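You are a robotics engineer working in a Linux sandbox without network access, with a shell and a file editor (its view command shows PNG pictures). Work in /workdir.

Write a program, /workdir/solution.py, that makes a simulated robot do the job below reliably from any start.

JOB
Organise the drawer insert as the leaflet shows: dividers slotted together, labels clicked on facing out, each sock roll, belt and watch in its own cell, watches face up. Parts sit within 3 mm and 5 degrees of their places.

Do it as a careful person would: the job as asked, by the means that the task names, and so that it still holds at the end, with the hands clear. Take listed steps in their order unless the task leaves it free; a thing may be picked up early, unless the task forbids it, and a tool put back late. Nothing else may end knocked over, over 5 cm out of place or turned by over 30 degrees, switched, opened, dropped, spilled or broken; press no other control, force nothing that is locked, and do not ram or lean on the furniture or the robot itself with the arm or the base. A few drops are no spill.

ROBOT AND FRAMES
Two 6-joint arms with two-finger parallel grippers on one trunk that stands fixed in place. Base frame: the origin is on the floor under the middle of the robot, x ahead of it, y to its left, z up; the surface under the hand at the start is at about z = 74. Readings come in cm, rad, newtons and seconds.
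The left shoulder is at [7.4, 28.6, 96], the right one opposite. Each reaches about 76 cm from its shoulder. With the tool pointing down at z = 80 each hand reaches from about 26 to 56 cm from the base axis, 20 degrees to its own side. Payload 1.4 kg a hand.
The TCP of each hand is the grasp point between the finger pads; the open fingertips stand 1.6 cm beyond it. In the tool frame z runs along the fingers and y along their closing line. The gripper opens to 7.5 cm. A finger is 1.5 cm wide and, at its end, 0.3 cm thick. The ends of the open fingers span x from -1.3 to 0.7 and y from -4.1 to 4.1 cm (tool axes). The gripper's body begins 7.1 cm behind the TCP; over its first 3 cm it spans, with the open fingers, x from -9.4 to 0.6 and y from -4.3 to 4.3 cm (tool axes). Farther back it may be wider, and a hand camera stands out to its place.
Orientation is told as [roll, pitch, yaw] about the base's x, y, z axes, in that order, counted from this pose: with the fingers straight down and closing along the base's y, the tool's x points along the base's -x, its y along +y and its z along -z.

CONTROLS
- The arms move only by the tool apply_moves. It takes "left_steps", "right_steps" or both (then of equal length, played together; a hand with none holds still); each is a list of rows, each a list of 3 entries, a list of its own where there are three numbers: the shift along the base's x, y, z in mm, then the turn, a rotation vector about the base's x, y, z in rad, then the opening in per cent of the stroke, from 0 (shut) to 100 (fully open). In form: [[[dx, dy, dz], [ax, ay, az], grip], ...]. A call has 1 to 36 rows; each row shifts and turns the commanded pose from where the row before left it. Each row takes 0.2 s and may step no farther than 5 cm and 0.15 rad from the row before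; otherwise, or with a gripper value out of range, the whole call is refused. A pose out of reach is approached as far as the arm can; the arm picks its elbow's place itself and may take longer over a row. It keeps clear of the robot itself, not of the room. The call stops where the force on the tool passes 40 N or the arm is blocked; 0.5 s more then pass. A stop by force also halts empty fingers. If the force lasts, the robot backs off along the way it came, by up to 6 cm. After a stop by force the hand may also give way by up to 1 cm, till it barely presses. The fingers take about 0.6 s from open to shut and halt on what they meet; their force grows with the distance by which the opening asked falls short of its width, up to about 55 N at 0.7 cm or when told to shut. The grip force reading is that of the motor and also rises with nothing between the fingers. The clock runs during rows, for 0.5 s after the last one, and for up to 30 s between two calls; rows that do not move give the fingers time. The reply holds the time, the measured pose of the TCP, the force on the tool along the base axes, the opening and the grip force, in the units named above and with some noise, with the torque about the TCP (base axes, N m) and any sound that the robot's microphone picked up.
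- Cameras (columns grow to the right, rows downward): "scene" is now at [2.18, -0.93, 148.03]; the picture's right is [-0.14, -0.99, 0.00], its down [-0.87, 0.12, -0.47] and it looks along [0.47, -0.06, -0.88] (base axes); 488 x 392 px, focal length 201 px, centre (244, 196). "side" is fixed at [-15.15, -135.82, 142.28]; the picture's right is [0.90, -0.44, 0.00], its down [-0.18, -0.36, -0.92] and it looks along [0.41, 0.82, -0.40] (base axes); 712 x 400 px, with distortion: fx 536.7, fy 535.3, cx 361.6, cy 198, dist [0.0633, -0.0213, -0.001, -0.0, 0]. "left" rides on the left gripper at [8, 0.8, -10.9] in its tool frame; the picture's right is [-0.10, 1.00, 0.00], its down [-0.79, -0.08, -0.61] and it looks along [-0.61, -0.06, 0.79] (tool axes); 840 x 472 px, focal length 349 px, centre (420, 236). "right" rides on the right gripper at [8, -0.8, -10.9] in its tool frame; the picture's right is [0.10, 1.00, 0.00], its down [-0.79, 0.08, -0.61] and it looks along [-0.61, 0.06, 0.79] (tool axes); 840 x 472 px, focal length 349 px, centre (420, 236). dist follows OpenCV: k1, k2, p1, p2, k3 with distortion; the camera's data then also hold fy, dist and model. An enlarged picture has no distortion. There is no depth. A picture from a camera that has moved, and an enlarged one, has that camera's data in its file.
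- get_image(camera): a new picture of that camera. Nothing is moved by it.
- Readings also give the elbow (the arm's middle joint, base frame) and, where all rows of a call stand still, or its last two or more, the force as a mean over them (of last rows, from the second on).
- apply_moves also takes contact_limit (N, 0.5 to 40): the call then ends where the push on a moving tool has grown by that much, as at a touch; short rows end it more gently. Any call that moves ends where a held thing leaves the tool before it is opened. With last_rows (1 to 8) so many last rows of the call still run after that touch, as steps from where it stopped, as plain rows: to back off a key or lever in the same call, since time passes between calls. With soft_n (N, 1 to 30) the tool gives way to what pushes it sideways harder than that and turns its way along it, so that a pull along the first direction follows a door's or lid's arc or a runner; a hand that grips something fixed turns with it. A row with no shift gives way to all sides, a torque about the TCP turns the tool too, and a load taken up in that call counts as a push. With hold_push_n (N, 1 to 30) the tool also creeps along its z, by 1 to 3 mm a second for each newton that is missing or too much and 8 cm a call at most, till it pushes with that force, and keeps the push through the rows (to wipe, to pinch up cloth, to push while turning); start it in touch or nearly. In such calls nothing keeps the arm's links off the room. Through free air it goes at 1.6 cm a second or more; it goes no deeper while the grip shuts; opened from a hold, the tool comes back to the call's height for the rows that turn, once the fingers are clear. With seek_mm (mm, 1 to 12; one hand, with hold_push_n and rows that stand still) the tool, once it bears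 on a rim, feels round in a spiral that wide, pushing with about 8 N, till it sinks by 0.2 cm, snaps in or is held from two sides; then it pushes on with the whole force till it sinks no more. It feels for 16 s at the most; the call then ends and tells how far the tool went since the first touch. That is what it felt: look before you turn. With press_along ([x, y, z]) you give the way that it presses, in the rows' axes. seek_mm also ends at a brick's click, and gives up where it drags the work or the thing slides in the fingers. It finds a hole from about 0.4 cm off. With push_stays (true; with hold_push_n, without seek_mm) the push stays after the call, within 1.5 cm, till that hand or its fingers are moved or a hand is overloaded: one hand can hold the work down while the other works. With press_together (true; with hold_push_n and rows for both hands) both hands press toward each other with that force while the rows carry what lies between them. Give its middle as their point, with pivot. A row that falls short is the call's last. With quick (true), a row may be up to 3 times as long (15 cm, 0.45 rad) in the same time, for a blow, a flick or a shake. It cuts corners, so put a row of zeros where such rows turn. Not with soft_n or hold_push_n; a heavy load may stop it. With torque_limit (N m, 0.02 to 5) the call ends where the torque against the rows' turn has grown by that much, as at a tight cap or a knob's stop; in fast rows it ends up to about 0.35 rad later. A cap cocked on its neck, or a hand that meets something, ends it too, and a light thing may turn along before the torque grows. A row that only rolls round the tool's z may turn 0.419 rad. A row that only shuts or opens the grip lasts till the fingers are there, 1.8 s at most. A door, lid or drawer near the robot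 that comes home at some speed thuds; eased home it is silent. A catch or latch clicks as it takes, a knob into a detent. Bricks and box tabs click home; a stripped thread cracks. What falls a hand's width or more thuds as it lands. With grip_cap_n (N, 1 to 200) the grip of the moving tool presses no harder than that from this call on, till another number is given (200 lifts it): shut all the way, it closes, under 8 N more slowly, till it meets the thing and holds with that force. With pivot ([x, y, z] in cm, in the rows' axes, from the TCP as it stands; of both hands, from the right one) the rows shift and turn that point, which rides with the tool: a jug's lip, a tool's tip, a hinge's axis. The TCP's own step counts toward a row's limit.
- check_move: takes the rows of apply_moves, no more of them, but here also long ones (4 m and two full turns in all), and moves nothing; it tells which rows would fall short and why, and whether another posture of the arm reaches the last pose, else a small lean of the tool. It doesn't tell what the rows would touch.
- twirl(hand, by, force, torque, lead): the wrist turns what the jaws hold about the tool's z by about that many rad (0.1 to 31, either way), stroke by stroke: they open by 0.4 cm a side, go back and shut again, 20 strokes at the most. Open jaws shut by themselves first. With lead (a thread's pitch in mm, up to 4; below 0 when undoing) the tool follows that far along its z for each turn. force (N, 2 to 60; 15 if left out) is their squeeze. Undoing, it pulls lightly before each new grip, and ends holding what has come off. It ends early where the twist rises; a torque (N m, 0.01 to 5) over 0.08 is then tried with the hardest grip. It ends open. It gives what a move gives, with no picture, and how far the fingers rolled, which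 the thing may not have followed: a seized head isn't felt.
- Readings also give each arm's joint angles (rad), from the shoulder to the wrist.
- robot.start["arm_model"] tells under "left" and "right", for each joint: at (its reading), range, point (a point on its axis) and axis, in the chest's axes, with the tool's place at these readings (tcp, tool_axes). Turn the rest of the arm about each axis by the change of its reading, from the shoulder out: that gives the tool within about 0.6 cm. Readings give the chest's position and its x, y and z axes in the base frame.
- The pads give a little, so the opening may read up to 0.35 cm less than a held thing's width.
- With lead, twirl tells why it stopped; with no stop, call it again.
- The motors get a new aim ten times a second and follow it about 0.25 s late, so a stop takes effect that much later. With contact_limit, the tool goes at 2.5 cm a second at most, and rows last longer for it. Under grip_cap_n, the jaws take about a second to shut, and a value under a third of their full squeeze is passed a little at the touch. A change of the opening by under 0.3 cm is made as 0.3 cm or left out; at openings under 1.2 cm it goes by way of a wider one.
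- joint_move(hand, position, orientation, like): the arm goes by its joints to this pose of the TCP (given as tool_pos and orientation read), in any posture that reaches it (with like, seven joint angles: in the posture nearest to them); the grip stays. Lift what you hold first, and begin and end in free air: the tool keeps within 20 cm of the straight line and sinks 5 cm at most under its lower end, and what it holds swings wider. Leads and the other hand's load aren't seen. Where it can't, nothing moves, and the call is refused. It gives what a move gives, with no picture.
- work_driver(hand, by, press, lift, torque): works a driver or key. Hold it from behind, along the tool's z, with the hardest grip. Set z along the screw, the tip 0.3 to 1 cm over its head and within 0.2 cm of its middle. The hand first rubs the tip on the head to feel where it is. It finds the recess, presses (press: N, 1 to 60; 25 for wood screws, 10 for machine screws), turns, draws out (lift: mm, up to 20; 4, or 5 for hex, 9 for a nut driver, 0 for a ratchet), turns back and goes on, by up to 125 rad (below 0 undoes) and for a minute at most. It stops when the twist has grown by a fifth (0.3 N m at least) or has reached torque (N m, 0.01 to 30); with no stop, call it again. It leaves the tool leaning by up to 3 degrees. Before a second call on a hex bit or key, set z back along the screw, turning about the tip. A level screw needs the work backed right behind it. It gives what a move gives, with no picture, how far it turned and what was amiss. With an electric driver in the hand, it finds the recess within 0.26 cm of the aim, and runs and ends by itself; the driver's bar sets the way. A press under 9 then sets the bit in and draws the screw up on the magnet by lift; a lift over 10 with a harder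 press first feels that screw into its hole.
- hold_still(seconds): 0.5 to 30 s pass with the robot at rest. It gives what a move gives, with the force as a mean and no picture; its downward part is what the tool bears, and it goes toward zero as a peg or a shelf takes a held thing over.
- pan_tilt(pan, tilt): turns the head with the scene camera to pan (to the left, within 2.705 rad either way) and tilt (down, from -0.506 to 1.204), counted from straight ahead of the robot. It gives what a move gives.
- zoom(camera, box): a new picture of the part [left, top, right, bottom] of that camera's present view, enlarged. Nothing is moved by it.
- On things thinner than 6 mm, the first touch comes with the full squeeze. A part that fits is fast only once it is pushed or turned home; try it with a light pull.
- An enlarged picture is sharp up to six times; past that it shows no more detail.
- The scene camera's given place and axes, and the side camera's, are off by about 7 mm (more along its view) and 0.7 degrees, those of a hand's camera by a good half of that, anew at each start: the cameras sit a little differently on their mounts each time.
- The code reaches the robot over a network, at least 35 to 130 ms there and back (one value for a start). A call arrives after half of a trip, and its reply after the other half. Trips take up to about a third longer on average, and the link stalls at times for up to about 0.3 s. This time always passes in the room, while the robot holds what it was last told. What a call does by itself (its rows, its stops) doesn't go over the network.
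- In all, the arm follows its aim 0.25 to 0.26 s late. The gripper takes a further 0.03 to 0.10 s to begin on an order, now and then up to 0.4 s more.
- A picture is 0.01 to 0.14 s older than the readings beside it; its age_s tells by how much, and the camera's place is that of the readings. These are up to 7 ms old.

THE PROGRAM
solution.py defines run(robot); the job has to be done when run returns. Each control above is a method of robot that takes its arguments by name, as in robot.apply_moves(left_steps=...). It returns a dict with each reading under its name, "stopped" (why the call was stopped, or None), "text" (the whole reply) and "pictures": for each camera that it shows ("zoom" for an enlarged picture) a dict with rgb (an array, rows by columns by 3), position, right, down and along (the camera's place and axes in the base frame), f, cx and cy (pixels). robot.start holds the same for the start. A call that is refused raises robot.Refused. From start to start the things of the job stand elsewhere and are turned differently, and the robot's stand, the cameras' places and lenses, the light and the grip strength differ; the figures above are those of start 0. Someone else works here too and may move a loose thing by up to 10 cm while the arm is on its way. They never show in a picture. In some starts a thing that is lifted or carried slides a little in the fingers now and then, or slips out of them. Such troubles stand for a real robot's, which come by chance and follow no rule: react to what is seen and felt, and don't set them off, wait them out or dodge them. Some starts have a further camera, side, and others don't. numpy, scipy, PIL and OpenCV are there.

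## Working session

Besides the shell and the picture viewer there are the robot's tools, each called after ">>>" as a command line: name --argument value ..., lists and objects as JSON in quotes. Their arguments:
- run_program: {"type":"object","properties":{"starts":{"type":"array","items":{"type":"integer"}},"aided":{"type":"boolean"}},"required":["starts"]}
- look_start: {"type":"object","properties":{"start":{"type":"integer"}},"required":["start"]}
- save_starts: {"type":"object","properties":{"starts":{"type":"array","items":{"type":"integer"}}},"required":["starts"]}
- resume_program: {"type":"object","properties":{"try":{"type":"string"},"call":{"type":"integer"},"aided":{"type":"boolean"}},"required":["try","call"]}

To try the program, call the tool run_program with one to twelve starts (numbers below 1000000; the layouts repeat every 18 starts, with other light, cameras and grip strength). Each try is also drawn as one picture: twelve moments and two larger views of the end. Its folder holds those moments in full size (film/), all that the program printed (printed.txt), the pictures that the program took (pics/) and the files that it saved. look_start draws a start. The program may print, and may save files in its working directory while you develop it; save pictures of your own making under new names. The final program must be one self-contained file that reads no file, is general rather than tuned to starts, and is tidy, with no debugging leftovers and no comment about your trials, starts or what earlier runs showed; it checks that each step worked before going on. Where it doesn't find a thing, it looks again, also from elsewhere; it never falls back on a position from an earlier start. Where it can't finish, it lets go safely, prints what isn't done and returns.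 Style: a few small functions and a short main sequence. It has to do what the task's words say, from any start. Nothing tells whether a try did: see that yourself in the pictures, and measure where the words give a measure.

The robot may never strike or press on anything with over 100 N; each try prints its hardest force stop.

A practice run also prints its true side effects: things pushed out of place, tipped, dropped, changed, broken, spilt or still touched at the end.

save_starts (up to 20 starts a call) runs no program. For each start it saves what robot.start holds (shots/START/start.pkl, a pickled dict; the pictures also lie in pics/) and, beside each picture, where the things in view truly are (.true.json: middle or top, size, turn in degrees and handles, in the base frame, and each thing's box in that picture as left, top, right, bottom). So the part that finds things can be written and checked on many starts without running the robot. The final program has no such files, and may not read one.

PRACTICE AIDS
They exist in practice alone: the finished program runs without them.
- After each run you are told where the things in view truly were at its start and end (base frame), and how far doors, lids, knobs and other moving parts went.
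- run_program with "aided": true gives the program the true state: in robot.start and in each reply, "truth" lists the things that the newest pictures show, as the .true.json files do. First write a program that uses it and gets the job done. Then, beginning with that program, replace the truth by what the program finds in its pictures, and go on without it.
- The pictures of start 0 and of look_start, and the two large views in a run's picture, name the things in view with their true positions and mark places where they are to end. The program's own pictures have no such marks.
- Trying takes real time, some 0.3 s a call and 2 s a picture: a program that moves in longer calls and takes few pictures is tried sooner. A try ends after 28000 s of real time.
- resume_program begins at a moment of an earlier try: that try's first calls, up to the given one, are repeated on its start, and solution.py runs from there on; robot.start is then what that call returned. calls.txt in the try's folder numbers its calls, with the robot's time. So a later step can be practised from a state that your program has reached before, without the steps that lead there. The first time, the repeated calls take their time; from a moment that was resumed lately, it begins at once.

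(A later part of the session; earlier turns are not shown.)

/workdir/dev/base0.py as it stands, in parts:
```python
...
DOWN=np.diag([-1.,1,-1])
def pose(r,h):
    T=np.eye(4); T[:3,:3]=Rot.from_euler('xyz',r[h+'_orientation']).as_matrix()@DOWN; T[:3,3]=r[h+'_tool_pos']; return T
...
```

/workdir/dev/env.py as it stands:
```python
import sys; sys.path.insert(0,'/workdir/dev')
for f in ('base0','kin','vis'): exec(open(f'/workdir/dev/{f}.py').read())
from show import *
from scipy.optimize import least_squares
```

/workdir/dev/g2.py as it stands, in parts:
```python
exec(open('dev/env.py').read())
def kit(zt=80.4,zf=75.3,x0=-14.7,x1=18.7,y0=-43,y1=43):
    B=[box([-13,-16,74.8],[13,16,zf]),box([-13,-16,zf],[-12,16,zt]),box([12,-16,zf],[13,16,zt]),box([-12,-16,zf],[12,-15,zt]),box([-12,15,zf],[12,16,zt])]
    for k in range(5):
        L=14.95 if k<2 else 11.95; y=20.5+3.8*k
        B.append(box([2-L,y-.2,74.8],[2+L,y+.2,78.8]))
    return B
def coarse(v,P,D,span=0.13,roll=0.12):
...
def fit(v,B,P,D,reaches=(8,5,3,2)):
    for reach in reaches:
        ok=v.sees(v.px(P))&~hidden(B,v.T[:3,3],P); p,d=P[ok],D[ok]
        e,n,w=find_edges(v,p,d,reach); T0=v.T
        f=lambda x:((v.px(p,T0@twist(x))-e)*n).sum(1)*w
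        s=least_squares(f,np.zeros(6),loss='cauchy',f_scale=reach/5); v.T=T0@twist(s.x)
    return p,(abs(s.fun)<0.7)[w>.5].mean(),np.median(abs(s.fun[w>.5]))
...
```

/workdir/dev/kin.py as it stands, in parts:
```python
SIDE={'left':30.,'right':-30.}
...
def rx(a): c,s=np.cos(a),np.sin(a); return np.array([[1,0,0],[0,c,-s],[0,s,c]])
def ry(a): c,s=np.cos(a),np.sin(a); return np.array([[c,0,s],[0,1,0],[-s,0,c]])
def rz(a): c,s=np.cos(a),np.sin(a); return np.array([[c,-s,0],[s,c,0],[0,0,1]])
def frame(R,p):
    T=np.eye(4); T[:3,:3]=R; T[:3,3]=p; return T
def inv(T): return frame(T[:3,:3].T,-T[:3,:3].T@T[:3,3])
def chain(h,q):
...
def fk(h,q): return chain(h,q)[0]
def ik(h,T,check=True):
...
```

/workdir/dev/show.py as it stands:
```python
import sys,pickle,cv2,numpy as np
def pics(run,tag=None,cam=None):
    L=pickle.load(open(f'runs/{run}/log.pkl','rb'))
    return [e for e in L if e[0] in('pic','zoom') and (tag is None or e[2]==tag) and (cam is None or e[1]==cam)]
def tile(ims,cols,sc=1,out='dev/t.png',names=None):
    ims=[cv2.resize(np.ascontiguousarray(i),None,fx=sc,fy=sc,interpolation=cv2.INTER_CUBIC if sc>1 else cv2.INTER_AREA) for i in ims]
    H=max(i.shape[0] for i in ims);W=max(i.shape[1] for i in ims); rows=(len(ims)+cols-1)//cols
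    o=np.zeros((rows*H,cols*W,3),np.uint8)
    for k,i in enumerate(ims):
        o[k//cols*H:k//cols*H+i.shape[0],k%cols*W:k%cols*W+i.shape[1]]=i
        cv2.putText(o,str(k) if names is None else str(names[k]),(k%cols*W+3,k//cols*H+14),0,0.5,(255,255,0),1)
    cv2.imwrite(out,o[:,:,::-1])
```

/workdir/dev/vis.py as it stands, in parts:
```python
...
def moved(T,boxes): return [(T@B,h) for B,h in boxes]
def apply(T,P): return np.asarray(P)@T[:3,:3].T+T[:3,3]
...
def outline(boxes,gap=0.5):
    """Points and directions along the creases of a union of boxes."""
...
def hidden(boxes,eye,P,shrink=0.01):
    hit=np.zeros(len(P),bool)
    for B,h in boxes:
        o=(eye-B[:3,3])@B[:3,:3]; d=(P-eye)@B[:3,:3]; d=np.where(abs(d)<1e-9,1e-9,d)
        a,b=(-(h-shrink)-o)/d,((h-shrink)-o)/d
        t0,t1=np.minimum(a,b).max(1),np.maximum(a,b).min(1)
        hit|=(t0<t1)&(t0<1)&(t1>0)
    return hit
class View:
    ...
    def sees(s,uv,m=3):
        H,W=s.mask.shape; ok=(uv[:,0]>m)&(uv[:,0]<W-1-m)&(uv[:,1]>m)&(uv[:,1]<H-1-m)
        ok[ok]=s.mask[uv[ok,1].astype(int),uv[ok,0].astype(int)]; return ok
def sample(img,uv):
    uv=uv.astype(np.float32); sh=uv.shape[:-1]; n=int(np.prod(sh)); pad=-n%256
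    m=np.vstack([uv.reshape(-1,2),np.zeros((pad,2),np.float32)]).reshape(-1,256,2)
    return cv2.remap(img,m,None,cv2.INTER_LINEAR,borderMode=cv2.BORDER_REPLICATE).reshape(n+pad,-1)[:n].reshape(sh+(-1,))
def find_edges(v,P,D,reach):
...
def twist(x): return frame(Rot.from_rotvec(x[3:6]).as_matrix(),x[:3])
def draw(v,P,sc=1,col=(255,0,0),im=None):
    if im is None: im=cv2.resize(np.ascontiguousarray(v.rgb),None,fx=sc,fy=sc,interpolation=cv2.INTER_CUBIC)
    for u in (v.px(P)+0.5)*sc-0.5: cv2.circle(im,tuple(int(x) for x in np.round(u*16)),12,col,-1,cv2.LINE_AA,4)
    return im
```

```bash
cd /workdir; cat > dev/g3.py <<'E'
exec(open('dev/g2.py').read().split("if __name__")[0])
out=pickle.load(open('dev/fit8.pkl','rb'))
def lever(h,q):
    T,pt,ax=chain(h,q); m=[0,1.4,1.0,0.4,0.4,0.9]
    com=[pt[0],(pt[1]+pt[2])/2,(pt[2]+pt[3])/2,(pt[3]+pt[4])/2,pt[4]+3*T[:3,2],apply(T,[-3.5,0,-9])]
    return np.array([sum(m[k]*np.cross(com[k]-pt[j],[0,0,-0.098])@ax[j] for k in range(j,6)) for j in range(6)])
def model(h,x,e,v):
    Tr=pose(e[4],h); q=ik(h,Tr,False); tau=lever(h,q)
    q2=q+x[:6]+x[12:18]*tau+x[18:24]*np.tanh(tau/0.03)
    return twist(x[24:30])@fk(h,q2)@inv(Tr)@v.given@twist(x[6:12])
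K=frame(np.eye(3),[35.5,6,0]); B=moved(K,kit()); P,D=outline(B)
sig=np.r_[[.05]*6,[.4]*3,[.01]*3,[.02]*6,[.02]*6,[.1]*3,[.002]*3]
res=[]
for h in SIDE:
    O=[o for o in out if o[0]==h]; V=[View(o[1][3],o[2]) for o in O]; good=np.array([o[4] for o in O])
    for v,o in zip(V,O): v.mask=o[3]
    x=np.zeros(30)
    for it in range(4):
        def f(x):
            r=[]
            for o,v,g in zip(O,V,good):
                d=inv(v.T)@model(h,x,o[1],v); r+=list(np.r_[d[:3,3]/0.1,Rot.from_matrix(d[:3,:3]).as_rotvec()/0.004]*g**3)
            return np.r_[r,x/sig]
        x=least_squares(f,x,loss='cauchy',x_scale=sig).x
        for k,(o,v) in enumerate(zip(O,V)):
            T=v.T; v.T=model(h,x,o[1],v); ok=~hidden(B,v.T[:3,3],P)&(((P-v.T[:3,3])@v.T[:3,2])>3); i=np.flatnonzero(ok); i=i[::max(1,len(i)//300)]
            coarse(v,P[i],D[i],0.03,0.02)
            p,a,b=fit(v,B,P,D,(6,4,3,2,2))
            if a>good[k]: good[k]=a
            else: v.T=T
    print(h,'off',np.degrees(x[:6]),'cam',x[6:9],np.degrees(x[9:12]),'\n comp',np.degrees(x[12:18]),'play',np.degrees(x[18:24]),'base',x[24:27],np.degrees(x[27:]))
    for o,v,g in zip(O,V,good):
        M=model(h,x,o[1],v); d=inv(M)@v.T; q=ik(h,pose(o[1][4],h),False); tcp=inv(v.given)@pose(o[1][4],h)
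        print('%.2f'%g,np.round(d[:3,3],2),np.round(np.degrees(Rot.from_matrix(d[:3,:3]).as_rotvec()),2),'tcp',np.round((v.T@tcp-M@tcp)[:3,3],2),'tau',np.round(lever(h,q)[3:],2))
        res.append((h,o[1],v.T,v.mask,g))
pickle.dump(res,open('dev/fit8b.pkl','wb'))
E
time python3 dev/g3.py
```

```text
left off [ 0.459  1.29  -1.604  1.09  -0.863  1.386] cam [-0.092 -0.386 -0.198] [0.265 0.4   0.223] 
 comp [-0.    -0.071  0.643  0.313  0.405  0.006] play [-0.     0.176 -0.201 -0.189  0.028  0.181] base [ 2.946  0.098 -0.035] [ 0.084 -1.104  0.006]
0.88 [-0.46 -0.28 -0.2 ] [-0.09  0.72  0.2 ] tcp [-0.43 -0.07 -0.05] tau [ 0.32  0.02 -0.  ]
0.87 [0.07 0.03 0.15] [-0.04  0.09 -0.01] tcp [ 0.08  0.12 -0.1 ] tau [-0.22  0.11  0.  ]
0.95 [-0.09 -0.02  0.06] [ 0.06 -0.11  0.16] tcp [-0.08 -0.08 -0.06] tau [ 0.44  0.09 -0.  ]
0.90 [ 0.02 -0.16  0.03] [-0.18 -0.01 -0.08] tcp [ 0.02  0.08 -0.09] tau [ 0.29 -0.16  0.02]
0.68 [ 0.1  -0.19  0.09] [-0.13 -0.15  0.12] tcp [-0.09  0.08 -0.15] tau [-0.36 -0.19  0.02]
0.79 [-0.13  0.04  0.03] [ 0.18  0.2  -0.06] tcp [-0.03 -0.07 -0.04] tau [-0.26 -0.14  0.02]
0.97 [-0.04 -0.04  0.07] [ 0.06 -0.18  0.21] tcp [-0.07  0.02 -0.1 ] tau [ 0.23 -0.16  0.02]
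0.80 [-0.1   0.12  0.04] [-0.04  0.07 -0.17] tcp [ 0.08 -0.13  0.03] tau [-0.03 -0.08  0.01]
0.92 [-0.04  0.08 -0.05] [-0.15 -0.05  0.4 ] tcp [-0.05 -0.04  0.11] tau [0.51 0.04 0.01]
0.87 [ 0.06 -0.14  0.06] [-0.24  0.05 -0.15] tcp [ 0.06  0.06 -0.1 ] tau [-0.33 -0.11 -0.  ]
0.88 [ 0.11  0.03 -0.  ] [ 0.15  0.04 -0.23] tcp [ 0.1   0.06 -0.02] tau [-0.41  0.01 -0.01]
0.92 [-0.11 -0.06 -0.07] [-0.08 -0.07  0.27] tcp [-0.14  0.05  0.01] tau [ 0.33  0.12 -0.  ]
0.87 [-0.04  0.29 -0.34] [ 0.21 -0.41 -0.32] tcp [ 0.09 -0.22  0.37] tau [-0.41  0.04  0.02]
0.90 [ 0.01 -0.16 -0.07] [0.05 0.07 0.15] tcp [-0.19 -0.02 -0.03] tau [-0.02  0.19 -0.01]
0.75 [-0.06  0.02  0.01] [ 0.09 -0.07 -0.2 ] tcp [ 0.02 -0.08 -0.01] tau [ 0.25 -0.01 -0.01]
0.60 [-0.46  0.06  0.03] [0.27 0.69 0.11] tcp [-0.02 -0.3  -0.03] tau [ 0.3  -0.06 -0.  ]
0.92 [ 0.02  0.11 -0.07] [0.01 0.03 0.08] tcp [0.05 0.03 0.12] tau [-0.1  -0.05  0.  ]
0.95 [ 0.24  0.1  -0.03] [-0.14  0.09 -0.1 ] tcp [0.11 0.25 0.09] tau [-0.05 -0.04  0.  ]
0.97 [ 0.22  0.03 -0.04] [-0.26  0.14 -0.12] tcp [0.07 0.25 0.08] tau [-0.04 -0.04  0.  ]
0.77 [-0.07 -0.03 -0.16] [ 0.06  0.22 -0.18] tcp [-0.07  0.11  0.1 ] tau [-0.05 -0.09 -0.  ]
0.96 [1.23 0.2  0.05] [-0.07 -0.4  -0.06] tcp [1.15 0.13 0.05] tau [-0.02 -0.08 -0.  ]
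0.93 [ 0.11  0.04 -0.14] [0.15 0.25 0.04] tcp [0.17 0.11 0.1 ] tau [-0.05 -0.07 -0.  ]
0.84 [-0.09  0.17  0.04] [ 0.09 -0.08  0.21] tcp [ 0.14 -0.11  0.06] tau [-0.11  0.    0.  ]
0.71 [ 0.17 -0.1   0.07] [ 0.02 -0.09  0.16] tcp [-0.04  0.16 -0.11] tau [-0.04  0.07 -0.  ]
0.90 [ 0.04 -0.21  0.23] [ 0.18 -0.08 -0.18] tcp [ 0.02  0.07 -0.33] tau [-0.05 -0.04  0.  ]
0.85 [-0.03 -0.21 -0.01] [0.31 0.05 0.2 ] tcp [-0.24  0.01 -0.15] tau [-0.05  0.04 -0.  ]
0.80 [ 0.02 -0.35  0.21] [ 0.22 -0.05 -0.22] tcp [ 0.01  0.21 -0.41] tau [-0.05 -0.05  0.  ]
right off [ 0.882 -0.886 -0.75  -0.227 -1.724  2.658] cam [ 0.054  0.028 -0.115] [-0.07   0.393  0.11 ] 
 comp [ 0.     0.205 -0.05   0.97  -0.241  0.   ] play [-0.    -0.131 -0.113 -0.097 -0.202  0.005] base [ 0.003 -0.004  0.004] [0.011 0.004 0.003]
0.63 [ 0.01  0.43 -0.13] [-0.31  0.7   0.74] tcp [0.22 0.04 0.5 ] tau [0.15 0.13 0.01]
0.79 [ 0.17 -0.11  0.1 ] [-1.15 -1.82 -0.86] tcp [ 0.24 -0.22  0.03] tau [-0.11 -0.07 -0.  ]
0.84 [ 0.1  -0.47  0.57] [-0.16  0.28 -0.13] tcp [ 0.04  0.12 -0.72] tau [ 0.03  0.05 -0.01]
0.67 [-0.45 -0.1  -0.13] [0.35 0.16 0.2 ] tcp [ 0.43 -0.2  -0.05] tau [ 0.2  -0.07  0.  ]
0.71 [ 0.06 -0.2   0.09] [ 0.32 -0.61 -0.44] tcp [-0.15  0.03 -0.26] tau [ 0.37 -0.09  0.02]
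0.76 [-0.86 -0.03  0.  ] [-0.05 -0.5  -0.1 ] tcp [-0.39 -0.89 -0.1 ] tau [0.18 0.2  0.01]
0.64 [-0.04 -0.27  0.84] [-0.61 -0.   -0.18] tcp [-0.04  0.55 -0.65] tau [ 0.02 -0.19  0.02]
0.64 [ 1.09 -0.05  0.24] [ 0.53 -0.92 -0.94] tcp [-0.31  0.85 -0.13] tau [ 0.38 -0.13  0.02]
0.75 [0.93 0.2  0.14] [-0.39 -0.56 -0.26] tcp [-0.73  0.44 -0.  ] tau [ 0.    0.08 -0.  ]
0.83 [-0.53  0.75  0.05] [0.52 1.01 0.74] tcp [ 0.31 -0.54  0.29] tau [ 0.09 -0.17  0.  ]
0.67 [-0.08  0.03  0.14] [-0.46 -0.16  0.14] tcp [0.2  0.11 0.01] tau [0.28 0.   0.  ]
0.76 [-0.02  0.69 -0.42] [-0.07  2.    1.7 ] tcp [-0.44  0.39  0.76] tau [-0.31  0.05  0.  ]
0.58 [ 0.23 -0.16 -0.19] [-0.05 -0.03 -0.11] tcp [-0.13 -0.3   0.03] tau [-0.08 -0.24  0.02]
0.67 [-0.57  0.16  0.14] [0.13 0.26 0.13] tcp [0.51 0.14 0.12] tau [ 0.48  0.08 -0.01]
0.64 [ 0.98  0.63 -0.31] [ 0.73 -0.5   0.14] tcp [-0.95  0.05  0.39] tau [ 0.45  0.03 -0.01]
0.64 [-0.21  0.87 -0.54] [-0.17 -0.05  0.37] tcp [0.1  0.39 1.01] tau [-0.05  0.18 -0.02]
real	1m16.692s
user	1m13.408s
sys	0m0.750s
```

```bash
cd /workdir; cat > dev/g4.py <<'E'
exec(open('dev/g2.py').read().split("if __name__")[0])
out=pickle.load(open('dev/fit8b.pkl','rb'))
K=frame(np.eye(3),[35.5,6,0]); B=moved(K,kit()); P,D=outline(B); ims=[]
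for k in (5,15,27,33):
    o=out[k]; v=View(o[1][3],o[2]); v.mask=o[3]; ok=v.sees(v.px(P))&~hidden(B,v.T[:3,3],P); ims.append(draw(v,P[ok]))
tile(ims,2)
E
python3 dev/g4.py
```

```text
(no output)
```

View /workdir/dev/t.png

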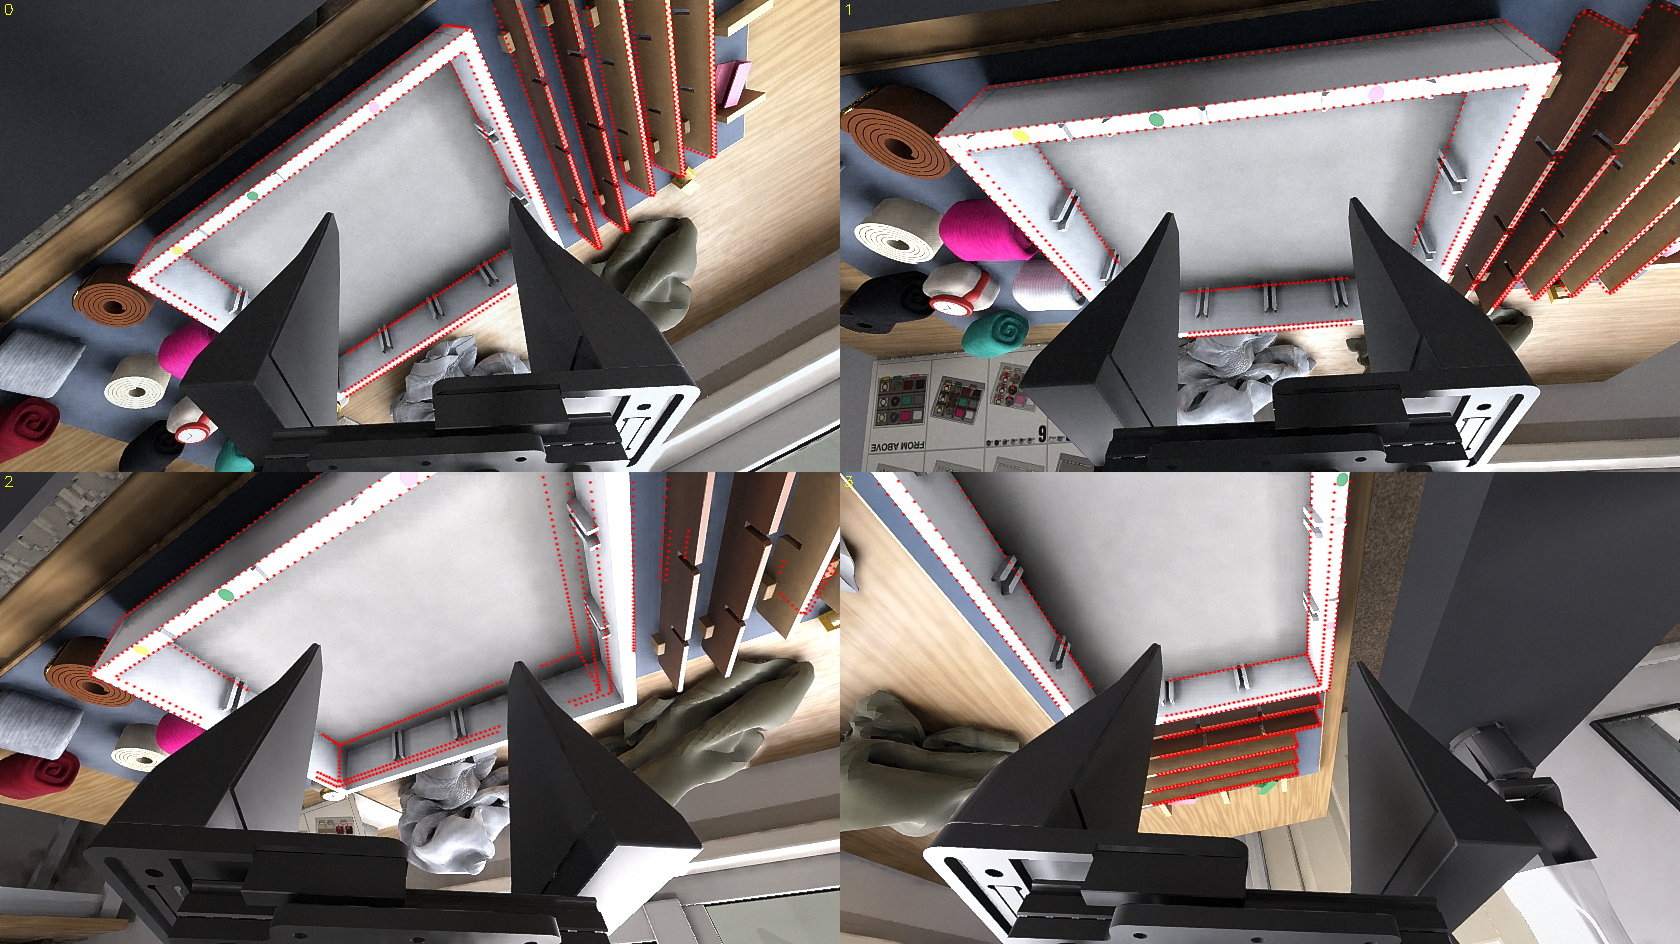

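```bash
cd /workdir; cat > dev/g5.py <<'E'
exec(open('dev/g2.py').read().split("if __name__")[0])
def rim_points(n=72):
    P=[]
    for a,(u,w) in enumerate(((12.5,15.5),(15.5,12.5))):
        for s in (-1,1):
            for t in np.linspace(-w,w,n//4):
                p=np.array([[s*(u+o),t,80.4] for o in (0,0.9,-0.9)]); P.append(p[:,[1,0,2]] if a else p)
    return np.array(P)
def anneal(score,sig,n=1500,rounds=7,keep=0.04,rng=np.random.default_rng(0)):
    X=rng.normal(size=(4*n,len(sig)))*sig
    for k in range(rounds):
        s=score(X)-0.3*((X/sig)**2).sum(1); o=np.argsort(-s)[:int(n*keep)]; E=X[o]
        if k==rounds-1: return E[0],s[o[0]]
        a,b=E[rng.integers(len(E),size=(2,n))]
        X=np.vstack([E,E[rng.integers(len(E),size=n)]+0.4*(a-b)*rng.random((n,1))+rng.normal(size=(n,len(sig)))*sig*0.25*0.65**k])
def find_rim(v,R,sig):
    w=cv2.GaussianBlur(v.rgb.min(2).astype(np.float32),(0,0),1.2); w=np.where(v.mask,w,np.nan); w[[0,-1]]=np.nan; w[:,[0,-1]]=np.nan
    Q=(R-v.T[:3,3])@v.T[:3,:3]; Q=Q[(Q[:,:,2]>4).all(1)]; c=np.array([0,0,np.median(Q[:,0,2])]); Q=Q.astype(np.float32)
    top=np.nanpercentile(w,99)
    def poses(X):
        Rm=Rot.from_rotvec(X[:,3:]+np.cross(X[:,:3],c)/(c@c)*-1*-1*0+np.column_stack([X[:,1],-X[:,0],0*X[:,0]])/c[2]).as_matrix(); return Rm
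    def score(X):
        q=(Q.reshape(-1,3)[None]-X[:,None,:3].astype(np.float32))@poses(X).astype(np.float32)
        I=sample(w,v.c+v.f*q[...,:2]/np.maximum(q[...,2:],.5)).reshape(len(X),-1,3)
        s=np.clip((I[...,0]-I[...,1])/50,-1,1)+np.clip((I[...,0]-I[...,2])/25,-1,1)+np.clip((I[...,0]/top-0.7)/0.2,-1,1)
        return np.nan_to_num(s,nan=1.0).sum(1)
    x,s=anneal(score,sig); v.T=v.T@frame(poses(x[None])[0],x[:3]); return s
if __name__=='__main__':
    K=frame(np.eye(3),[35.5,6,0]); B=moved(K,kit()); P,D=outline(B); R=apply(K,rim_points())
    old=pickle.load(open('dev/fit8b.pkl','rb')); out=[]
    for o in old:
        v=View(o[1][3]); v.mask=o[3]
        s=find_rim(v,R,np.array([1,1,1,.04,.04,.04])); p,a,b=fit(v,B,P,D,(5,3,2,2)); d=inv(v.given)@v.T
        if o[1][2]=='lab' and o[4]>a: v.T=o[2]; a=o[4]
        print(o[0],o[1][2],'%.2f -> %.2f %.2f'%(o[4],a,b),d[:3,3],np.degrees(Rot.from_matrix(d[:3,:3]).as_rotvec()))
        out.append((o[0],o[1],v.T,o[3],a))
    pickle.dump(out,open('dev/fit8.pkl','wb'))
E
time python3 dev/g5.py | grep -v lab
```

```text
left cal 0.88 -> 0.89 0.16 [-0.227 -0.623 -0.12 ] [ 3.059  2.35  -0.78 ]
left cal 0.87 -> 0.62 0.51 [-0.318 -0.386  0.285] [ 1.435  3.746 -0.425]
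left cal 0.95 -> 0.87 0.19 [-0.923 -0.466 -0.369] [ 3.512  2.093 -1.684]
left cal 0.90 -> 0.71 0.35 [-0.315 -0.733  0.19 ] [ 2.792  0.239 -1.956]
left cal 0.68 -> 0.67 0.37 [-0.791 -0.224  0.905] [1.188 3.498 0.946]
left cal 0.79 -> 0.58 0.42 [ 0.269 -0.431  0.293] [ 2.981  1.763 -0.618]
left cal 0.97 -> 0.97 0.13 [-0.187 -1.22  -0.142] [ 1.634 -0.809 -2.273]
left cal 0.80 -> 0.59 0.40 [ 0.246 -0.406  0.282] [ 2.773  1.726 -0.731]
left cal 0.92 -> 0.92 0.08 [-0.264 -1.026 -0.188] [ 1.765 -0.338 -2.632]
left cal 0.87 -> 0.87 0.22 [ 0.261 -0.637 -0.199] [ 2.137 -0.053 -2.535]
left cal 0.88 -> 0.88 0.25 [ 0.356 -0.258 -0.347] [ 2.8    0.669 -2.482]
left cal 0.92 -> 0.92 0.12 [-0.177 -0.929 -0.214] [ 1.831  0.038 -2.797]
left cal 0.87 -> 0.80 0.30 [-0.435  0.424  0.586] [2.    3.474 0.088]
left cal 0.90 -> 0.76 0.30 [-0.173  0.004  0.287] [ 2.332  2.941 -0.5  ]
left cal 0.75 -> 0.61 0.50 [ 0.017 -0.173  0.438] [2.086 3.311 0.73 ]
left cal 0.60 -> 0.76 0.33 [ 0.329 -0.429  0.454] [2.645 2.909 0.425]Traceback (most recent call last):
  File "/workdir/dev/g5.py", line 33, in <module>
    s=find_rim(v,R,np.array([1,1,1,.04,.04,.04])); p,a,b=fit(v,B,P,D,(5,3,2,2)); d=inv(v.given)@v.T
                                                         ~~~^^^^^^^^^^^^^^^^^^^
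  File "<string>", line 23, in fit
  File "<string>", line 55, in find_edges
  File "<string>", line 51, in sample
cv2.error: OpenCV(4.12.0) /io/opencv/modules/imgproc/src/imgwarp.cpp:1703: error: (-215:Assertion failed) !_map1.empty() in function 'remap'


real	0m7.967s
user	0m6.112s
sys	0m0.828s
```

```bash
cd /workdir; cat > dev/g6.py <<'E'
exec(open('dev/g5.py').read().split("if __name__")[0])
K=frame(np.eye(3),[35.5,6,0])
old=[o for o in pickle.load(open('dev/fit8b.pkl','rb')) if o[0]=='left']
for zt,zf,fs in ((80.4,75.3,1),(80.2,75.3,1),(80.6,75.3,1),(80.8,75.3,1),(80.4,75.1,1),(80.4,75.5,1),(80.4,75.3,0.985),(80.4,75.3,1.015)):
    B=moved(K,kit(zt,zf)); P,D=outline(B); A=[]
    for o in old:
        v=View(o[1][3],o[2]); v.mask=o[3]; v.f*=fs
        p,a,b=fit(v,B,P,D,(6,5,4,3,2,2)); A.append((a,b))
    print(zt,zf,fs,np.mean(A,0))
E
time python3 dev/g6.py
```

```text
Traceback (most recent call last):
  File "/workdir/dev/g6.py", line 1, in <module>
    exec(open('dev/g5.py').read().split("if __name__")[0])
    ~~~~^^^^^^^^^^^^^^^^^^^^^^^^^^^^^^^^^^^^^^^^^^^^^^^^^^
  File "<string>", line 1
    exec(open('dev/g2.py').read().split("
                                        ^
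SyntaxError: unterminated string literal (detected at line 1)

real	0m0.152s
user	0m0.048s
sys	0m0.017s
```

```bash
cd /workdir; python3 - <<'E'
a=open('dev/g2.py').read().split("if __name__")[0].split('\n',1)[1]
b=open('dev/g5.py').read().split('\n',1)[1].split("if __name__")[0]
open('dev/vis2.py','w').write(a+b)
open('dev/env.py','a').write("exec(open('/workdir/dev/vis2.py').read())\n")
for f in ('g3','g4','g6'):
    t=open(f'dev/{f}.py').read().split('\n',1)[1]; open(f'dev/{f}.py','w').write("exec(open('dev/env.py').read())\n"+t)
E
time python3 dev/g6.py
```

```text
80.4 75.3 1 [0.839 0.242]
80.2 75.3 1 [0.766 0.31 ]
80.6 75.3 1 [0.793 0.265]
80.8 75.3 1 [0.845 0.217]
80.4 75.1 1 [0.763 0.299]
80.4 75.5 1 [0.777 0.297]
80.4 75.3 0.985 [0.811 0.278]
80.4 75.3 1.015 [0.853 0.242]
real	0m21.352s
user	0m20.192s
sys	0m0.438s
```

```bash
cd /workdir; cat > dev/g6.py <<'E'
exec(open('dev/env.py').read())
from scipy.sparse import lil_matrix
K=frame(np.eye(3),[35.5,6,0])
old=[o for o in pickle.load(open('dev/fit8b.pkl','rb')) if o[0]=='left']
V=[]
for o in old:
    v=View(o[1][3],o[2]); v.mask=o[3]; V.append(v)
zt,zf,fs=80.7,75.6,1.
for reach in (5,4,3,3,2,2):
    B=moved(K,kit(zt,zf)); P,D=outline(B); obs=[]
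    for v in V:
        fit(v,B,P,D,(reach,)); ok=v.sees(v.px(P))&~hidden(B,v.T[:3,3],P); p,d=P[ok],D[ok]; obs.append((p,)+find_edges(v,p,d,reach))
    def res(v,o,x,g):
        p,e,n,w=o; p=p.copy(); i=p[:,1]<22.5; p[i,2]=np.interp(p[i,2],[74.8,zf,zt],[74.8,zf+g[1],zt+g[0]])
        return (((v.px(p,v.T@twist(x))-v.c)*(1+g[2])+v.c-e)*n).sum(1)*w
    H=np.zeros((3,3));b=np.zeros(3)
    for v,o in zip(V,obs):
        r=res(v,o,np.zeros(6),np.zeros(3)); J=np.column_stack([(res(v,o,d[:6],d[6:])-r)/1e-5 for d in np.eye(9)*1e-5]); w=1/np.sqrt(1+(r/(reach/5))**2); J*=w[:,None]; r=r*w
        Q=J[:,6:]-J[:,:6]@np.linalg.lstsq(J[:,:6],J[:,6:],rcond=None)[0]; H+=Q.T@Q; b+=Q.T@r
    g=-np.linalg.solve(H,b)*1.5; zt+=g[0]; zf+=g[1]; fs*=1+g[2]
    for v in V: v.f*=1+g[2]
    print(zt,zf,fs)
B=moved(K,kit(zt,zf)); P,D=outline(B)
A=[fit(v,B,P,D,(3,2,2))[1] for v in V]; print(np.round(A,2))
pickle.dump([(o[0],o[1],v.T,o[3],a) for o,v,a in zip(old,V,A)],open('dev/fit8c.pkl','wb'))
E
time python3 dev/g6.py
```

```text
80.77571413408921 75.65052345279776 1.0018403743598099
80.75948185794297 75.64251005008722 1.001302924657971
80.76227573620952 75.64422440791753 1.0014612850973381
80.76206229700335 75.6441525243739 1.001431555149307
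80.76332889488029 75.64627706234354 1.0013494276063253
80.76342771433954 75.64644627437775 1.0013462556262127
[0.96 0.96 0.94 0.92 0.94 0.97 0.96 0.97 0.91 0.92 0.96 0.92 0.98 0.96 0.93 0.95 0.92 0.94 0.97 0.92 0.95 0.95 0.93 0.95 0.92 0.97 0.82]
real	0m6.317s
user	0m5.703s
sys	0m0.280s
```

```bash
cd /workdir; sed -i 's/zt=80.4,zf=75.3/zt=80.8,zf=75.6/; s/t,80.4\]/t,80.8]/' dev/vis2.py; cat > dev/g5.py <<'E'
exec(open('dev/env.py').read())
K=frame(np.eye(3),[35.5,6,0]); B=moved(K,kit()); P,D=outline(B); R=apply(K,rim_points())
old=pickle.load(open('dev/fit8b.pkl','rb')); out=[]; left=pickle.load(open('dev/fit8c.pkl','rb')); A=[]
for k,o in enumerate(old):
    v=View(o[1][3]); v.mask=o[3]
    if o[1][2]=='lab': v.T=left[k][2]
    else: s=find_rim(v,R,np.array([1,1,1,.04,.04,.04]))
    p,a,b=fit(v,B,P,D,(5,3,2,2)); A.append(a)
    if k<len(left) and left[k][4]>a: v.T=left[k][2]; a=left[k][4]
    out.append((o[0],o[1],v.T,o[3],a))
pickle.dump(out,open('dev/fit8.pkl','wb')); print(np.round(A,2))
E
python3 dev/g5.py; cat > dev/g3.py <<'E'
exec(open('dev/env.py').read())
out=pickle.load(open('dev/fit8.pkl','rb'))
def lever(h,q):
    T,pt,ax=chain(h,q); m=[0,1.4,1.0,0.4,0.4,0.9]
    com=[pt[0],(pt[1]+pt[2])/2,(pt[2]+pt[3])/2,(pt[3]+pt[4])/2,pt[4]+3*T[:3,2],apply(T,[-3.5,0,-9])]
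    return np.array([sum(m[k]*np.cross(com[k]-pt[j],[0,0,-0.098])@ax[j] for k in range(j,6)) for j in range(6)])
L=pickle.load(open('runs/006_start8/log.pkl','rb'))
def lastdir(h,e):
    Q=[ik(h,pose(m[3],h),False) for m in L if m[0]=='move' and m[1]==h and m[3]['time']<=e[4]['time']]
    return np.tanh((Q[-1]-Q[-2])/0.02)
def model(h,x,c):
    Tr,q,tau,dr,given=c
    q2=q+x[:6]+x[12:18]*tau+x[18:24]*np.tanh(tau/0.05)+x[27:33]*dr
    return frame(np.eye(3),x[24:27])@fk(h,q2)@inv(Tr)@given@twist(x[6:12])
for h in SIDE:
  O=[o for o in out if o[0]==h and o[4]>0.85]; C=[]
  for o in O:
    Tr=pose(o[1][4],h); q=ik(h,Tr,False); C.append((Tr,q,lever(h,q),lastdir(h,o[1]),View(o[1][3]).given))
  for name,s in (('offsets',(1e-6,1e-6,1e-6)),('+comp',(.02,1e-6,1e-6)),('+play',(.02,.02,1e-6)),('+dir',(.02,1e-6,.02)),('all',(.02,.02,.02))):
    sig=np.r_[[.05]*6,[.4]*3,[.01]*3,[s[0]]*6,[s[1]]*6,[.1]*3,[s[2]]*6]
    def f(x):
        r=[]
        for o,c in zip(O,C):
            d=inv(o[2])@model(h,x,c); r+=list(np.r_[d[:3,3]/0.1,Rot.from_matrix(d[:3,:3]).as_rotvec()/0.003])
        return np.r_[r,x/sig]
    s=least_squares(f,np.zeros(33),loss='soft_l1',x_scale=sig); x=s.x; r=s.fun[:-33].reshape(-1,6)
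    print(h,len(O),name,'rms mm',r[:,:3].std(0),'deg',np.degrees(r[:,3:].std(0)*.003))
  print(' off',np.degrees(x[:6]),'cam',x[6:9],np.degrees(x[9:12]),'\n comp',np.degrees(x[12:18]),'play',np.degrees(x[18:24]),'base',x[24:27],'dir',np.degrees(x[27:]))
  print(np.std([(inv(c[0])@c[4])[:3,3] for c in C],0))
E
python3 dev/g3.py
```

```text
[0.86 0.92 0.87 0.76 0.94 0.96 0.91 0.96 0.9  0.93 0.92 0.91 0.94 0.94 0.91 0.93 0.86 0.93 0.96 0.9  0.95 0.93 0.92 0.89 0.71 0.91 0.8  0.94 0.98 0.99 0.82 0.96 0.96
 0.95 0.94 0.93 0.86 0.94 0.92 0.86 0.95 0.91 0.92]
left 26 offsets rms mm [2.452 0.761 0.824] deg [0.416 0.251 0.271]
left 26 +comp rms mm [2.32  0.766 0.767] deg [0.374 0.249 0.278]
left 26 +play rms mm [2.292 0.776 0.743] deg [0.351 0.236 0.262]
left 26 +dir rms mm [2.184 0.733 0.703] deg [0.347 0.232 0.215]
left 26 all rms mm [2.17  0.749 0.654] deg [0.322 0.219 0.195]
 off [ 0.404  0.195 -0.275  2.319 -0.425  1.437] cam [-0.11  -0.442 -0.158] [0.091 0.448 0.311] 
 comp [-0.    -0.013  0.124  0.134 -2.229  0.017] play [ 0.     0.031 -0.044  0.109  0.328  0.289] base [ 0.947  0.024 -0.09 ] dir [-0.168  0.039  0.056 -0.083 -0.111  0.073]
[0.021 0.014 0.015]
right 15 offsets rms mm [2.194 1.467 2.964] deg [0.295 0.345 0.205]
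right 15 +comp rms mm [2.135 1.448 2.644] deg [0.226 0.35  0.181]
right 15 +play rms mm [2.139 1.454 2.639] deg [0.225 0.35  0.179]
right 15 +dir rms mm [2.26  1.379 2.327] deg [0.221 0.309 0.159]
right 15 all rms mm [2.265 1.368 2.317] deg [0.222 0.31  0.159]
 off [ 0.515  0.292  3.27  -0.621 -1.322  2.939] cam [0.081 0.551 0.912] [ 0.183  0.064 -0.108] 
 comp [ 0.    -0.002 -0.617  0.972 -0.649 -0.003] play [ 0.     0.046  0.362  0.074  0.108 -0.045] base [-0.079  0.131  0.007] dir [-0.184  0.074  0.01  -0.002 -0.093 -0.105]
[0.02  0.021 0.016]
```

```bash
cd /workdir; cat > dev/g3.py <<'E'
exec(open('dev/env.py').read())
out=pickle.load(open('dev/fit8.pkl','rb'))
K=frame(np.eye(3),[35.5,6,0]); B=moved(K,kit()); P,D=outline(B)
def lever(h,q):
    T,pt,ax=chain(h,q); m=[0,1.4,1.0,0.4,0.4,0.9]
    com=[pt[0],(pt[1]+pt[2])/2,(pt[2]+pt[3])/2,(pt[3]+pt[4])/2,pt[4]+3*T[:3,2],apply(T,[-3.5,0,-9])]
    return np.array([sum(m[k]*np.cross(com[k]-pt[j],[0,0,-0.098])@ax[j] for k in range(j,6)) for j in range(6)])
L=pickle.load(open('runs/006_start8/log.pkl','rb'))
def lastdir(h,e):
    Q=[ik(h,pose(m[3],h),False) for m in L if m[0]=='move' and m[1]==h and m[3]['time']<=e[4]['time']]
    return np.tanh((Q[-1]-Q[-2])/0.02)
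def model(h,x,c):
    Tr,q,tau,dr,given=c[:5]
    q2=q+x[:6]+x[12:18]*tau+x[18:24]*np.tanh(tau/0.05)+x[27:33]*dr
    return frame(np.eye(3),x[24:27])@fk(h,q2)@inv(Tr)@given@twist(x[6:12])
def info(o):
    v=View(o[1][3],o[2]); v.mask=o[3]; ok=v.sees(v.px(P))&~hidden(B,v.T[:3,3],P); p,d=P[ok],D[ok]; e,n,w=find_edges(v,p,d,2)
    f=lambda x:((v.px(p,v.T@twist(x))-e)*n).sum(1)*w
    J=np.column_stack([(f(d)-f(0*d))/1e-5 for d in np.eye(6)*1e-5]); H=J.T@J/len(J)*20/0.3**2
    return np.linalg.inv(H+np.diag([.01]*3+[1]*3))
for h in SIDE:
  O=[o for o in out if o[0]==h and o[4]>0.85]; C=[]
  for o in O:
    Tr=pose(o[1][4],h); q=ik(h,Tr,False); S=info(o); W=np.linalg.cholesky(np.linalg.inv(S+np.diag([.05**2]*3+[.002**2]*3))).T
    C.append((Tr,q,lever(h,q),lastdir(h,o[1]),View(o[1][3]).given,W,np.sqrt(np.diag(S))))
  for name,s in (('offsets',(1e-6,1e-6,1e-6)),('+comp',(.02,1e-6,1e-6)),('+play',(.02,.02,1e-6)),('+dir',(.02,1e-6,.02)),('all',(.02,.02,.02))):
    sig=np.r_[[.05]*6,[.4]*3,[.01]*3,[s[0]]*6,[s[1]]*6,[.05]*3,[s[2]]*6]
    def f(x,raw=False):
        r=[]
        for o,c in zip(O,C):
            d=inv(o[2])@model(h,x,c); d=np.r_[d[:3,3],Rot.from_matrix(d[:3,:3]).as_rotvec()]; r+=list(d if raw else c[5]@d)
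        return np.r_[r,x/sig]
    s=least_squares(f,np.zeros(33),loss='cauchy',f_scale=2,x_scale=sig); x=s.x; r=s.fun[:-33].reshape(-1,6)
    print(h,len(O),name,'cost %.1f'%s.cost,np.median(abs(r),0))
  print(' off',np.degrees(x[:6]),'cam',x[6:9],np.degrees(x[9:12]),'\n comp',np.degrees(x[12:18]),'play',np.degrees(x[18:24]),'base',x[24:27],'dir',np.degrees(x[27:]))
  for d,c,o in zip(f(x,True)[:-33].reshape(-1,6),C,O): print(o[1][2],np.round(d[:3]*10,1),np.round(np.degrees(d[3:]),2),'sd',np.round(c[6][:3]*10,1))
E
python3 dev/g3.py
```

```text
left 26 offsets cost 176.2 [1.052 1.212 0.972 1.571 1.464 1.508]
left 26 +comp cost 156.6 [0.96  0.843 0.775 0.897 1.414 1.325]
left 26 +play cost 150.5 [0.81  0.855 0.831 0.831 1.395 1.091]
left 26 +dir cost 130.0 [0.572 0.926 0.559 0.653 1.058 0.891]
left 26 all cost 125.2 [0.597 0.836 0.716 0.888 1.004 0.901]
 off [ 0.394  0.227 -0.285  2.237 -0.377  1.44 ] cam [-0.11  -0.48  -0.179] [0.124 0.397 0.278] 
 comp [ 0.    -0.018  0.145  0.127 -1.407  0.02 ] play [-0.     0.036 -0.046  0.089  0.23   0.308] base [ 1.014  0.01  -0.031] dir [-0.16   0.049  0.042 -0.092 -0.08   0.08 ]
cal [0.7 0.6 0.8] [-0.06  0.11 -0.23] sd [0.6 0.7 0.3]
cal [ 0.   0.1 -1.2] [0.05 0.01 0.08] sd [0.3 0.3 0.1]
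cal [ 0.8 -0.2 -0.3] [-0.14 -0.06 -0.14] sd [0.9 0.5 0.2]
cal [ 0.  -0.3 -0.1] [-0.1   0.   -0.13] sd [0.8 0.5 0.3]
cal [ 0.6  1.3 -0.1] [-0.02 -0.08 -0.03] sd [0.7 0.5 0.2]
cal [ 2.   0.9 -0.5] [-0.14 -0.19  0.05] sd [0.4 0.6 0.2]
cal [ 0.6 -0.5  0.4] [-0.14 -0.25 -0.2 ] sd [0.8 0.3 0.1]
cal [ 0.2  0.8 -0.2] [ 0.01 -0.04 -0.13] sd [0.3 0.4 0.2]
cal [ 0.9 -1.1  0.7] [ 0.09 -0.05 -0.3 ] sd [0.9 0.8 0.6]
cal [ 1.  -0.8 -0.1] [-0.23 -0.13 -0.  ] sd [1.1 0.9 0.4]
cal [ 1.1  0.6 -0.3] [ 0.   -0.25  0.01] sd [0.6 0.8 0.3]
cal [ 0.9 -0.4  0.2] [ 0.06 -0.12 -0.19] sd [0.9 0.6 0.2]
cal [ 0.3 -0.  -1. ] [-0.05 -0.01  0.09] sd [0.4 0.4 0.1]
cal [ 0.1 -0.  -0.2] [ 0.04 -0.07  0.16] sd [0.4 0.5 0.2]
cal [-0.2  0.6 -0.2] [ 0.12  0.19 -0.04] sd [0.4 0.3 0.1]
cal [-0.4  1.4 -0.5] [ 0.13 -0.12 -0.11] sd [0.3 0.3 0.1]
lab [ 0.3  0.4 -0. ] [0.66 0.32 0.55] sd [0.4 0.4 0.4]
lab [-0.6 -0.5  0.3] [0.61 0.55 0.37] sd [0.3 0.9 0.6]
lab [-0.6 -0.5  0.9] [0.62 0.48 0.37] sd [0.3 1.  0.7]
lab [-0.3  1.3 -1. ] [ 0.89 -0.14  0.18] sd [0.4 0.3 0.3]
lab [-10.4  -1.4  -2. ] [ 0.71 -0.15 -0.15] sd [6.7 1.7 1.4]
lab [-0.2 -0.7  0.1] [-0.05 -0.04 -0.09] sd [0.9 0.4 0.2]
lab [-0.2 -0.4  0.2] [0.24 0.49 0.3 ] sd [0.3 0.5 0.2]
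rib [-0.6 -0.  -1.3] [-0.09 -0.16  0.03] sd [0.4 0.2 0.1]
rib [-0.2  1.2 -0.2] [-0.61 -0.27  0.03] sd [0.4 0.5 0.5]
rib [-0.1  0.2  0.7] [ 0.01  0.27 -0.08] sd [0.3 0.3 0.1]
right 15 offsets cost 102.1 [1.164 0.647 1.455 0.839 0.951 0.874]
right 15 +comp cost 92.6 [0.753 0.561 1.253 0.657 0.783 0.44 ]
right 15 +play cost 90.5 [0.833 0.548 0.889 0.432 0.879 0.459]
right 15 +dir cost 79.4 [0.39  0.502 1.265 0.735 0.402 0.448]
right 15 all cost 78.7 [0.443 0.482 1.066 0.571 0.547 0.542]
 off [ 0.648  0.521  2.763 -0.555 -1.26   2.803] cam [0.085 0.555 0.958] [ 0.156  0.012 -0.16 ] 
 comp [-0.    -0.016 -0.554  0.828 -0.455  0.004] play [0.    0.083 0.368 0.098 0.041 0.053] base [-0.014  0.028  0.006] dir [-0.154  0.118  0.057 -0.038 -0.112 -0.098]
cal [-0.3  0.4 -0.7] [ 0.11 -0.01 -0.03] sd [0.3 0.3 0.1]
cal [-0.2  0.1 -0.4] [-0.08  0.08  0.08] sd [0.5 0.3 0.1]
cal [ 1.  -0.3 -0.6] [-0.19 -0.17 -0.06] sd [0.6 0.5 0.4]
cal [-0.7  2.4  2.8] [0.06 0.05 0.02] sd [1.3 0.8 0.2]
cal [0.1 0.5 0. ] [ 0.01 -0.07  0.01] sd [0.6 0.6 0.2]
cal [-0.2 -1.2  0.2] [0.03 0.01 0.08] sd [0.9 0.5 0.5]
cal [-2.2  1.9  2.2] [0.31 0.43 0.1 ] sd [1.1 0.8 0.4]
cal [0.1 1.2 2.8] [ 0.3  -0.11 -0.03] sd [1.  0.5 0.3]
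cal [ 4.4 -0.8 -0.7] [-0.08 -0.85 -0.58] sd [0.5 0.5 0.2]
cal [-4.3 -1.7  7. ] [-0.24  0.74  0.21] sd [0.9 0.4 0.4]
cal [2.6 0.1 0.6] [ 0.01 -0.19 -0.34] sd [0.8 0.8 0.5]
cal [-0.1 -0.1 -0.1] [ 0.03 -0.01 -0.03] sd [0.6 0.6 0.5]
cal [ 0.5 -0.4 -0.7] [0.01 0.02 0.05] sd [0.9 0.6 0.4]
cal [-4.3 -4.2  5.8] [-0.64  0.48  0.11] sd [0.9 0.6 0.6]
cal [ 0.3 -0.4 -0.7] [-0.07 -0.11 -0.12] sd [0.6 0.7 0.2]
```

```bash
cd /workdir; cat > dev/g7.py <<'E'
exec(open('dev/g3.py').read().split('for h in SIDE:')[0])
def chain2(h,q,g):
    T=frame(np.eye(3),[6,SIDE[h],96.]); Z=np.zeros(3)
    for k,(d,R) in enumerate((([0,0,0],rz(q[0])),([2,0,0],ry(q[1])),([0,0,26.4],ry(q[2]-np.pi/2)),([24.5,0,6.],ry(q[3]-np.pi/2)),([0,0,-7.4],rx(q[4])),([0,0,0],rz(q[5])))):
        T=T@frame(np.eye(3),d)@twist(g[6*k:6*k+6])@frame(R,Z)
    return T@frame(DOWN,[-4.4,0,-16.63])
names=dict(off=[.05]*6,cam=[.5]*3+[.005]*3,comp=[.02]*6,play=[.01]*6,dir=[.01]*6,gain=[.02]*6,curv=[.02]*6,len=[.3]*18,tw=[.01]*18)
for h in SIDE:
  O=[o for o in out if o[0]==h and o[4]>0.85]; C=[]
  for o in O:
    Tr=pose(o[1][4],h); q=ik(h,Tr,False); S=info(o); W=np.linalg.cholesky(np.linalg.inv(S+np.diag([.03**2]*3+[.001**2]*3))).T
    C.append((Tr,q,lever(h,q),lastdir(h,o[1]),View(o[1][3]).given,W,np.sqrt(np.diag(S))))
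  qm=np.mean([c[1] for c in C],0)
  for use in ('','gain','gain curv','len','tw','gain play','gain len tw play'):
    use=('off cam comp dir '+use).split(); sig=np.concatenate([names[u] for u in use])
    def unpack(x):
        p={k:np.zeros(len(v)) for k,v in names.items()}; i=0
        for u in use: p[u]=x[i:i+len(names[u])]; i+=len(names[u])
        return p
    def f(x,raw=False):
        r=[]; p=unpack(x); g=np.hstack([p['len'].reshape(6,3),p['tw'].reshape(6,3)]).ravel(); cam=twist(p['cam'])
        for o,c in zip(O,C):
            Tr,q,tau,dr,given=c[:5]
            M=chain2(h,q+p['off']+p['comp']*tau+p['play']*np.tanh(tau/.05)+p['dir']*dr+p['gain']*(q-qm)+p['curv']*(q-qm)**2,g)@inv(Tr)@given@cam
            d=inv(o[2])@M; R=d[:3,:3]; d=np.r_[d[:3,3],(R[2,1]-R[1,2])/2,(R[0,2]-R[2,0])/2,(R[1,0]-R[0,1])/2]; r+=list(d if raw else c[5]@d)
        return np.r_[r,x/sig]
    s=least_squares(f,0*sig,loss='cauchy',f_scale=2,x_scale=sig,max_nfev=25); p=unpack(s.x)
    print(h,use[4:],'cost %.1f'%s.cost,{u:np.round(p[u] if u=='len' else np.degrees(p[u]),2).tolist() for u in use[4:]} if len(use)<7 else '')
E
time python3 dev/g7.py
```

```text
left [] cost 352.1 {}
left ['gain'] cost 330.9 {'gain': [-0.58, 1.46, 0.08, -0.07, 0.93, -0.08]}
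left ['gain', 'curv'] cost 322.7 {'gain': [-0.68, 1.82, 0.08, -0.21, 1.04, -0.1], 'curv': [0.09, -0.4, 0.22, 1.23, -0.02, 0.13]}
left ['len'] cost 197.1 {'len': [1.18, 0.12, -0.12, 0.03, -0.02, -0.12, 0.0, -0.02, -0.01, -0.13, -0.02, 0.03, 0.06, -0.02, -0.05, 0.06, -0.23, -0.01]}
left ['tw'] cost 249.6 {'tw': [-0.19, -1.12, 0.05, -0.39, 0.04, -0.5, 0.38, -0.08, 0.16, 0.3, -0.07, -0.23, -0.02, 4.77, 0.3, -0.03, -0.07, 0.03]}
left ['gain', 'play'] cost 326.4 {'gain': [-0.57, 1.55, 0.08, -0.24, 1.48, -0.05], 'play': [0.0, 0.1, -0.1, 0.08, 0.19, -0.2]}
left ['gain', 'len', 'tw', 'play'] cost 45.3 
right [] cost 102.3 {}
right ['gain'] cost 100.9 {'gain': [-0.27, 0.5, 0.17, 0.15, 0.54, -0.03]}
right ['gain', 'curv'] cost 98.9 {'gain': [-0.27, 0.56, 0.13, 0.09, 0.43, -0.03], 'curv': [-0.71, -1.01, -0.61, 0.61, 0.06, 0.03]}
right ['len'] cost 90.4 {'len': [-0.18, 0.39, -0.03, -0.14, -0.11, -0.03, -0.08, -0.11, -0.26, 0.07, -0.11, -0.07, 0.2, -0.11, 0.12, 0.2, 0.23, -0.05]}
right ['tw'] cost 92.5 {'tw': [0.4, -1.03, 0.02, 0.07, 0.04, 0.04, 0.01, 0.07, -0.14, 0.15, -0.03, 0.1, -0.03, 0.47, 0.21, -0.03, 0.0, 0.09]}
right ['gain', 'play'] cost 99.3 {'gain': [-0.26, 0.22, 0.33, 0.17, 0.63, -0.03], 'play': [0.0, 0.02, 0.1, 0.12, 0.1, -0.0]}
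right ['gain', 'len', 'tw', 'play'] cost 84.0 
real	1m5.559s
user	1m9.004s
sys	0m0.428s
```

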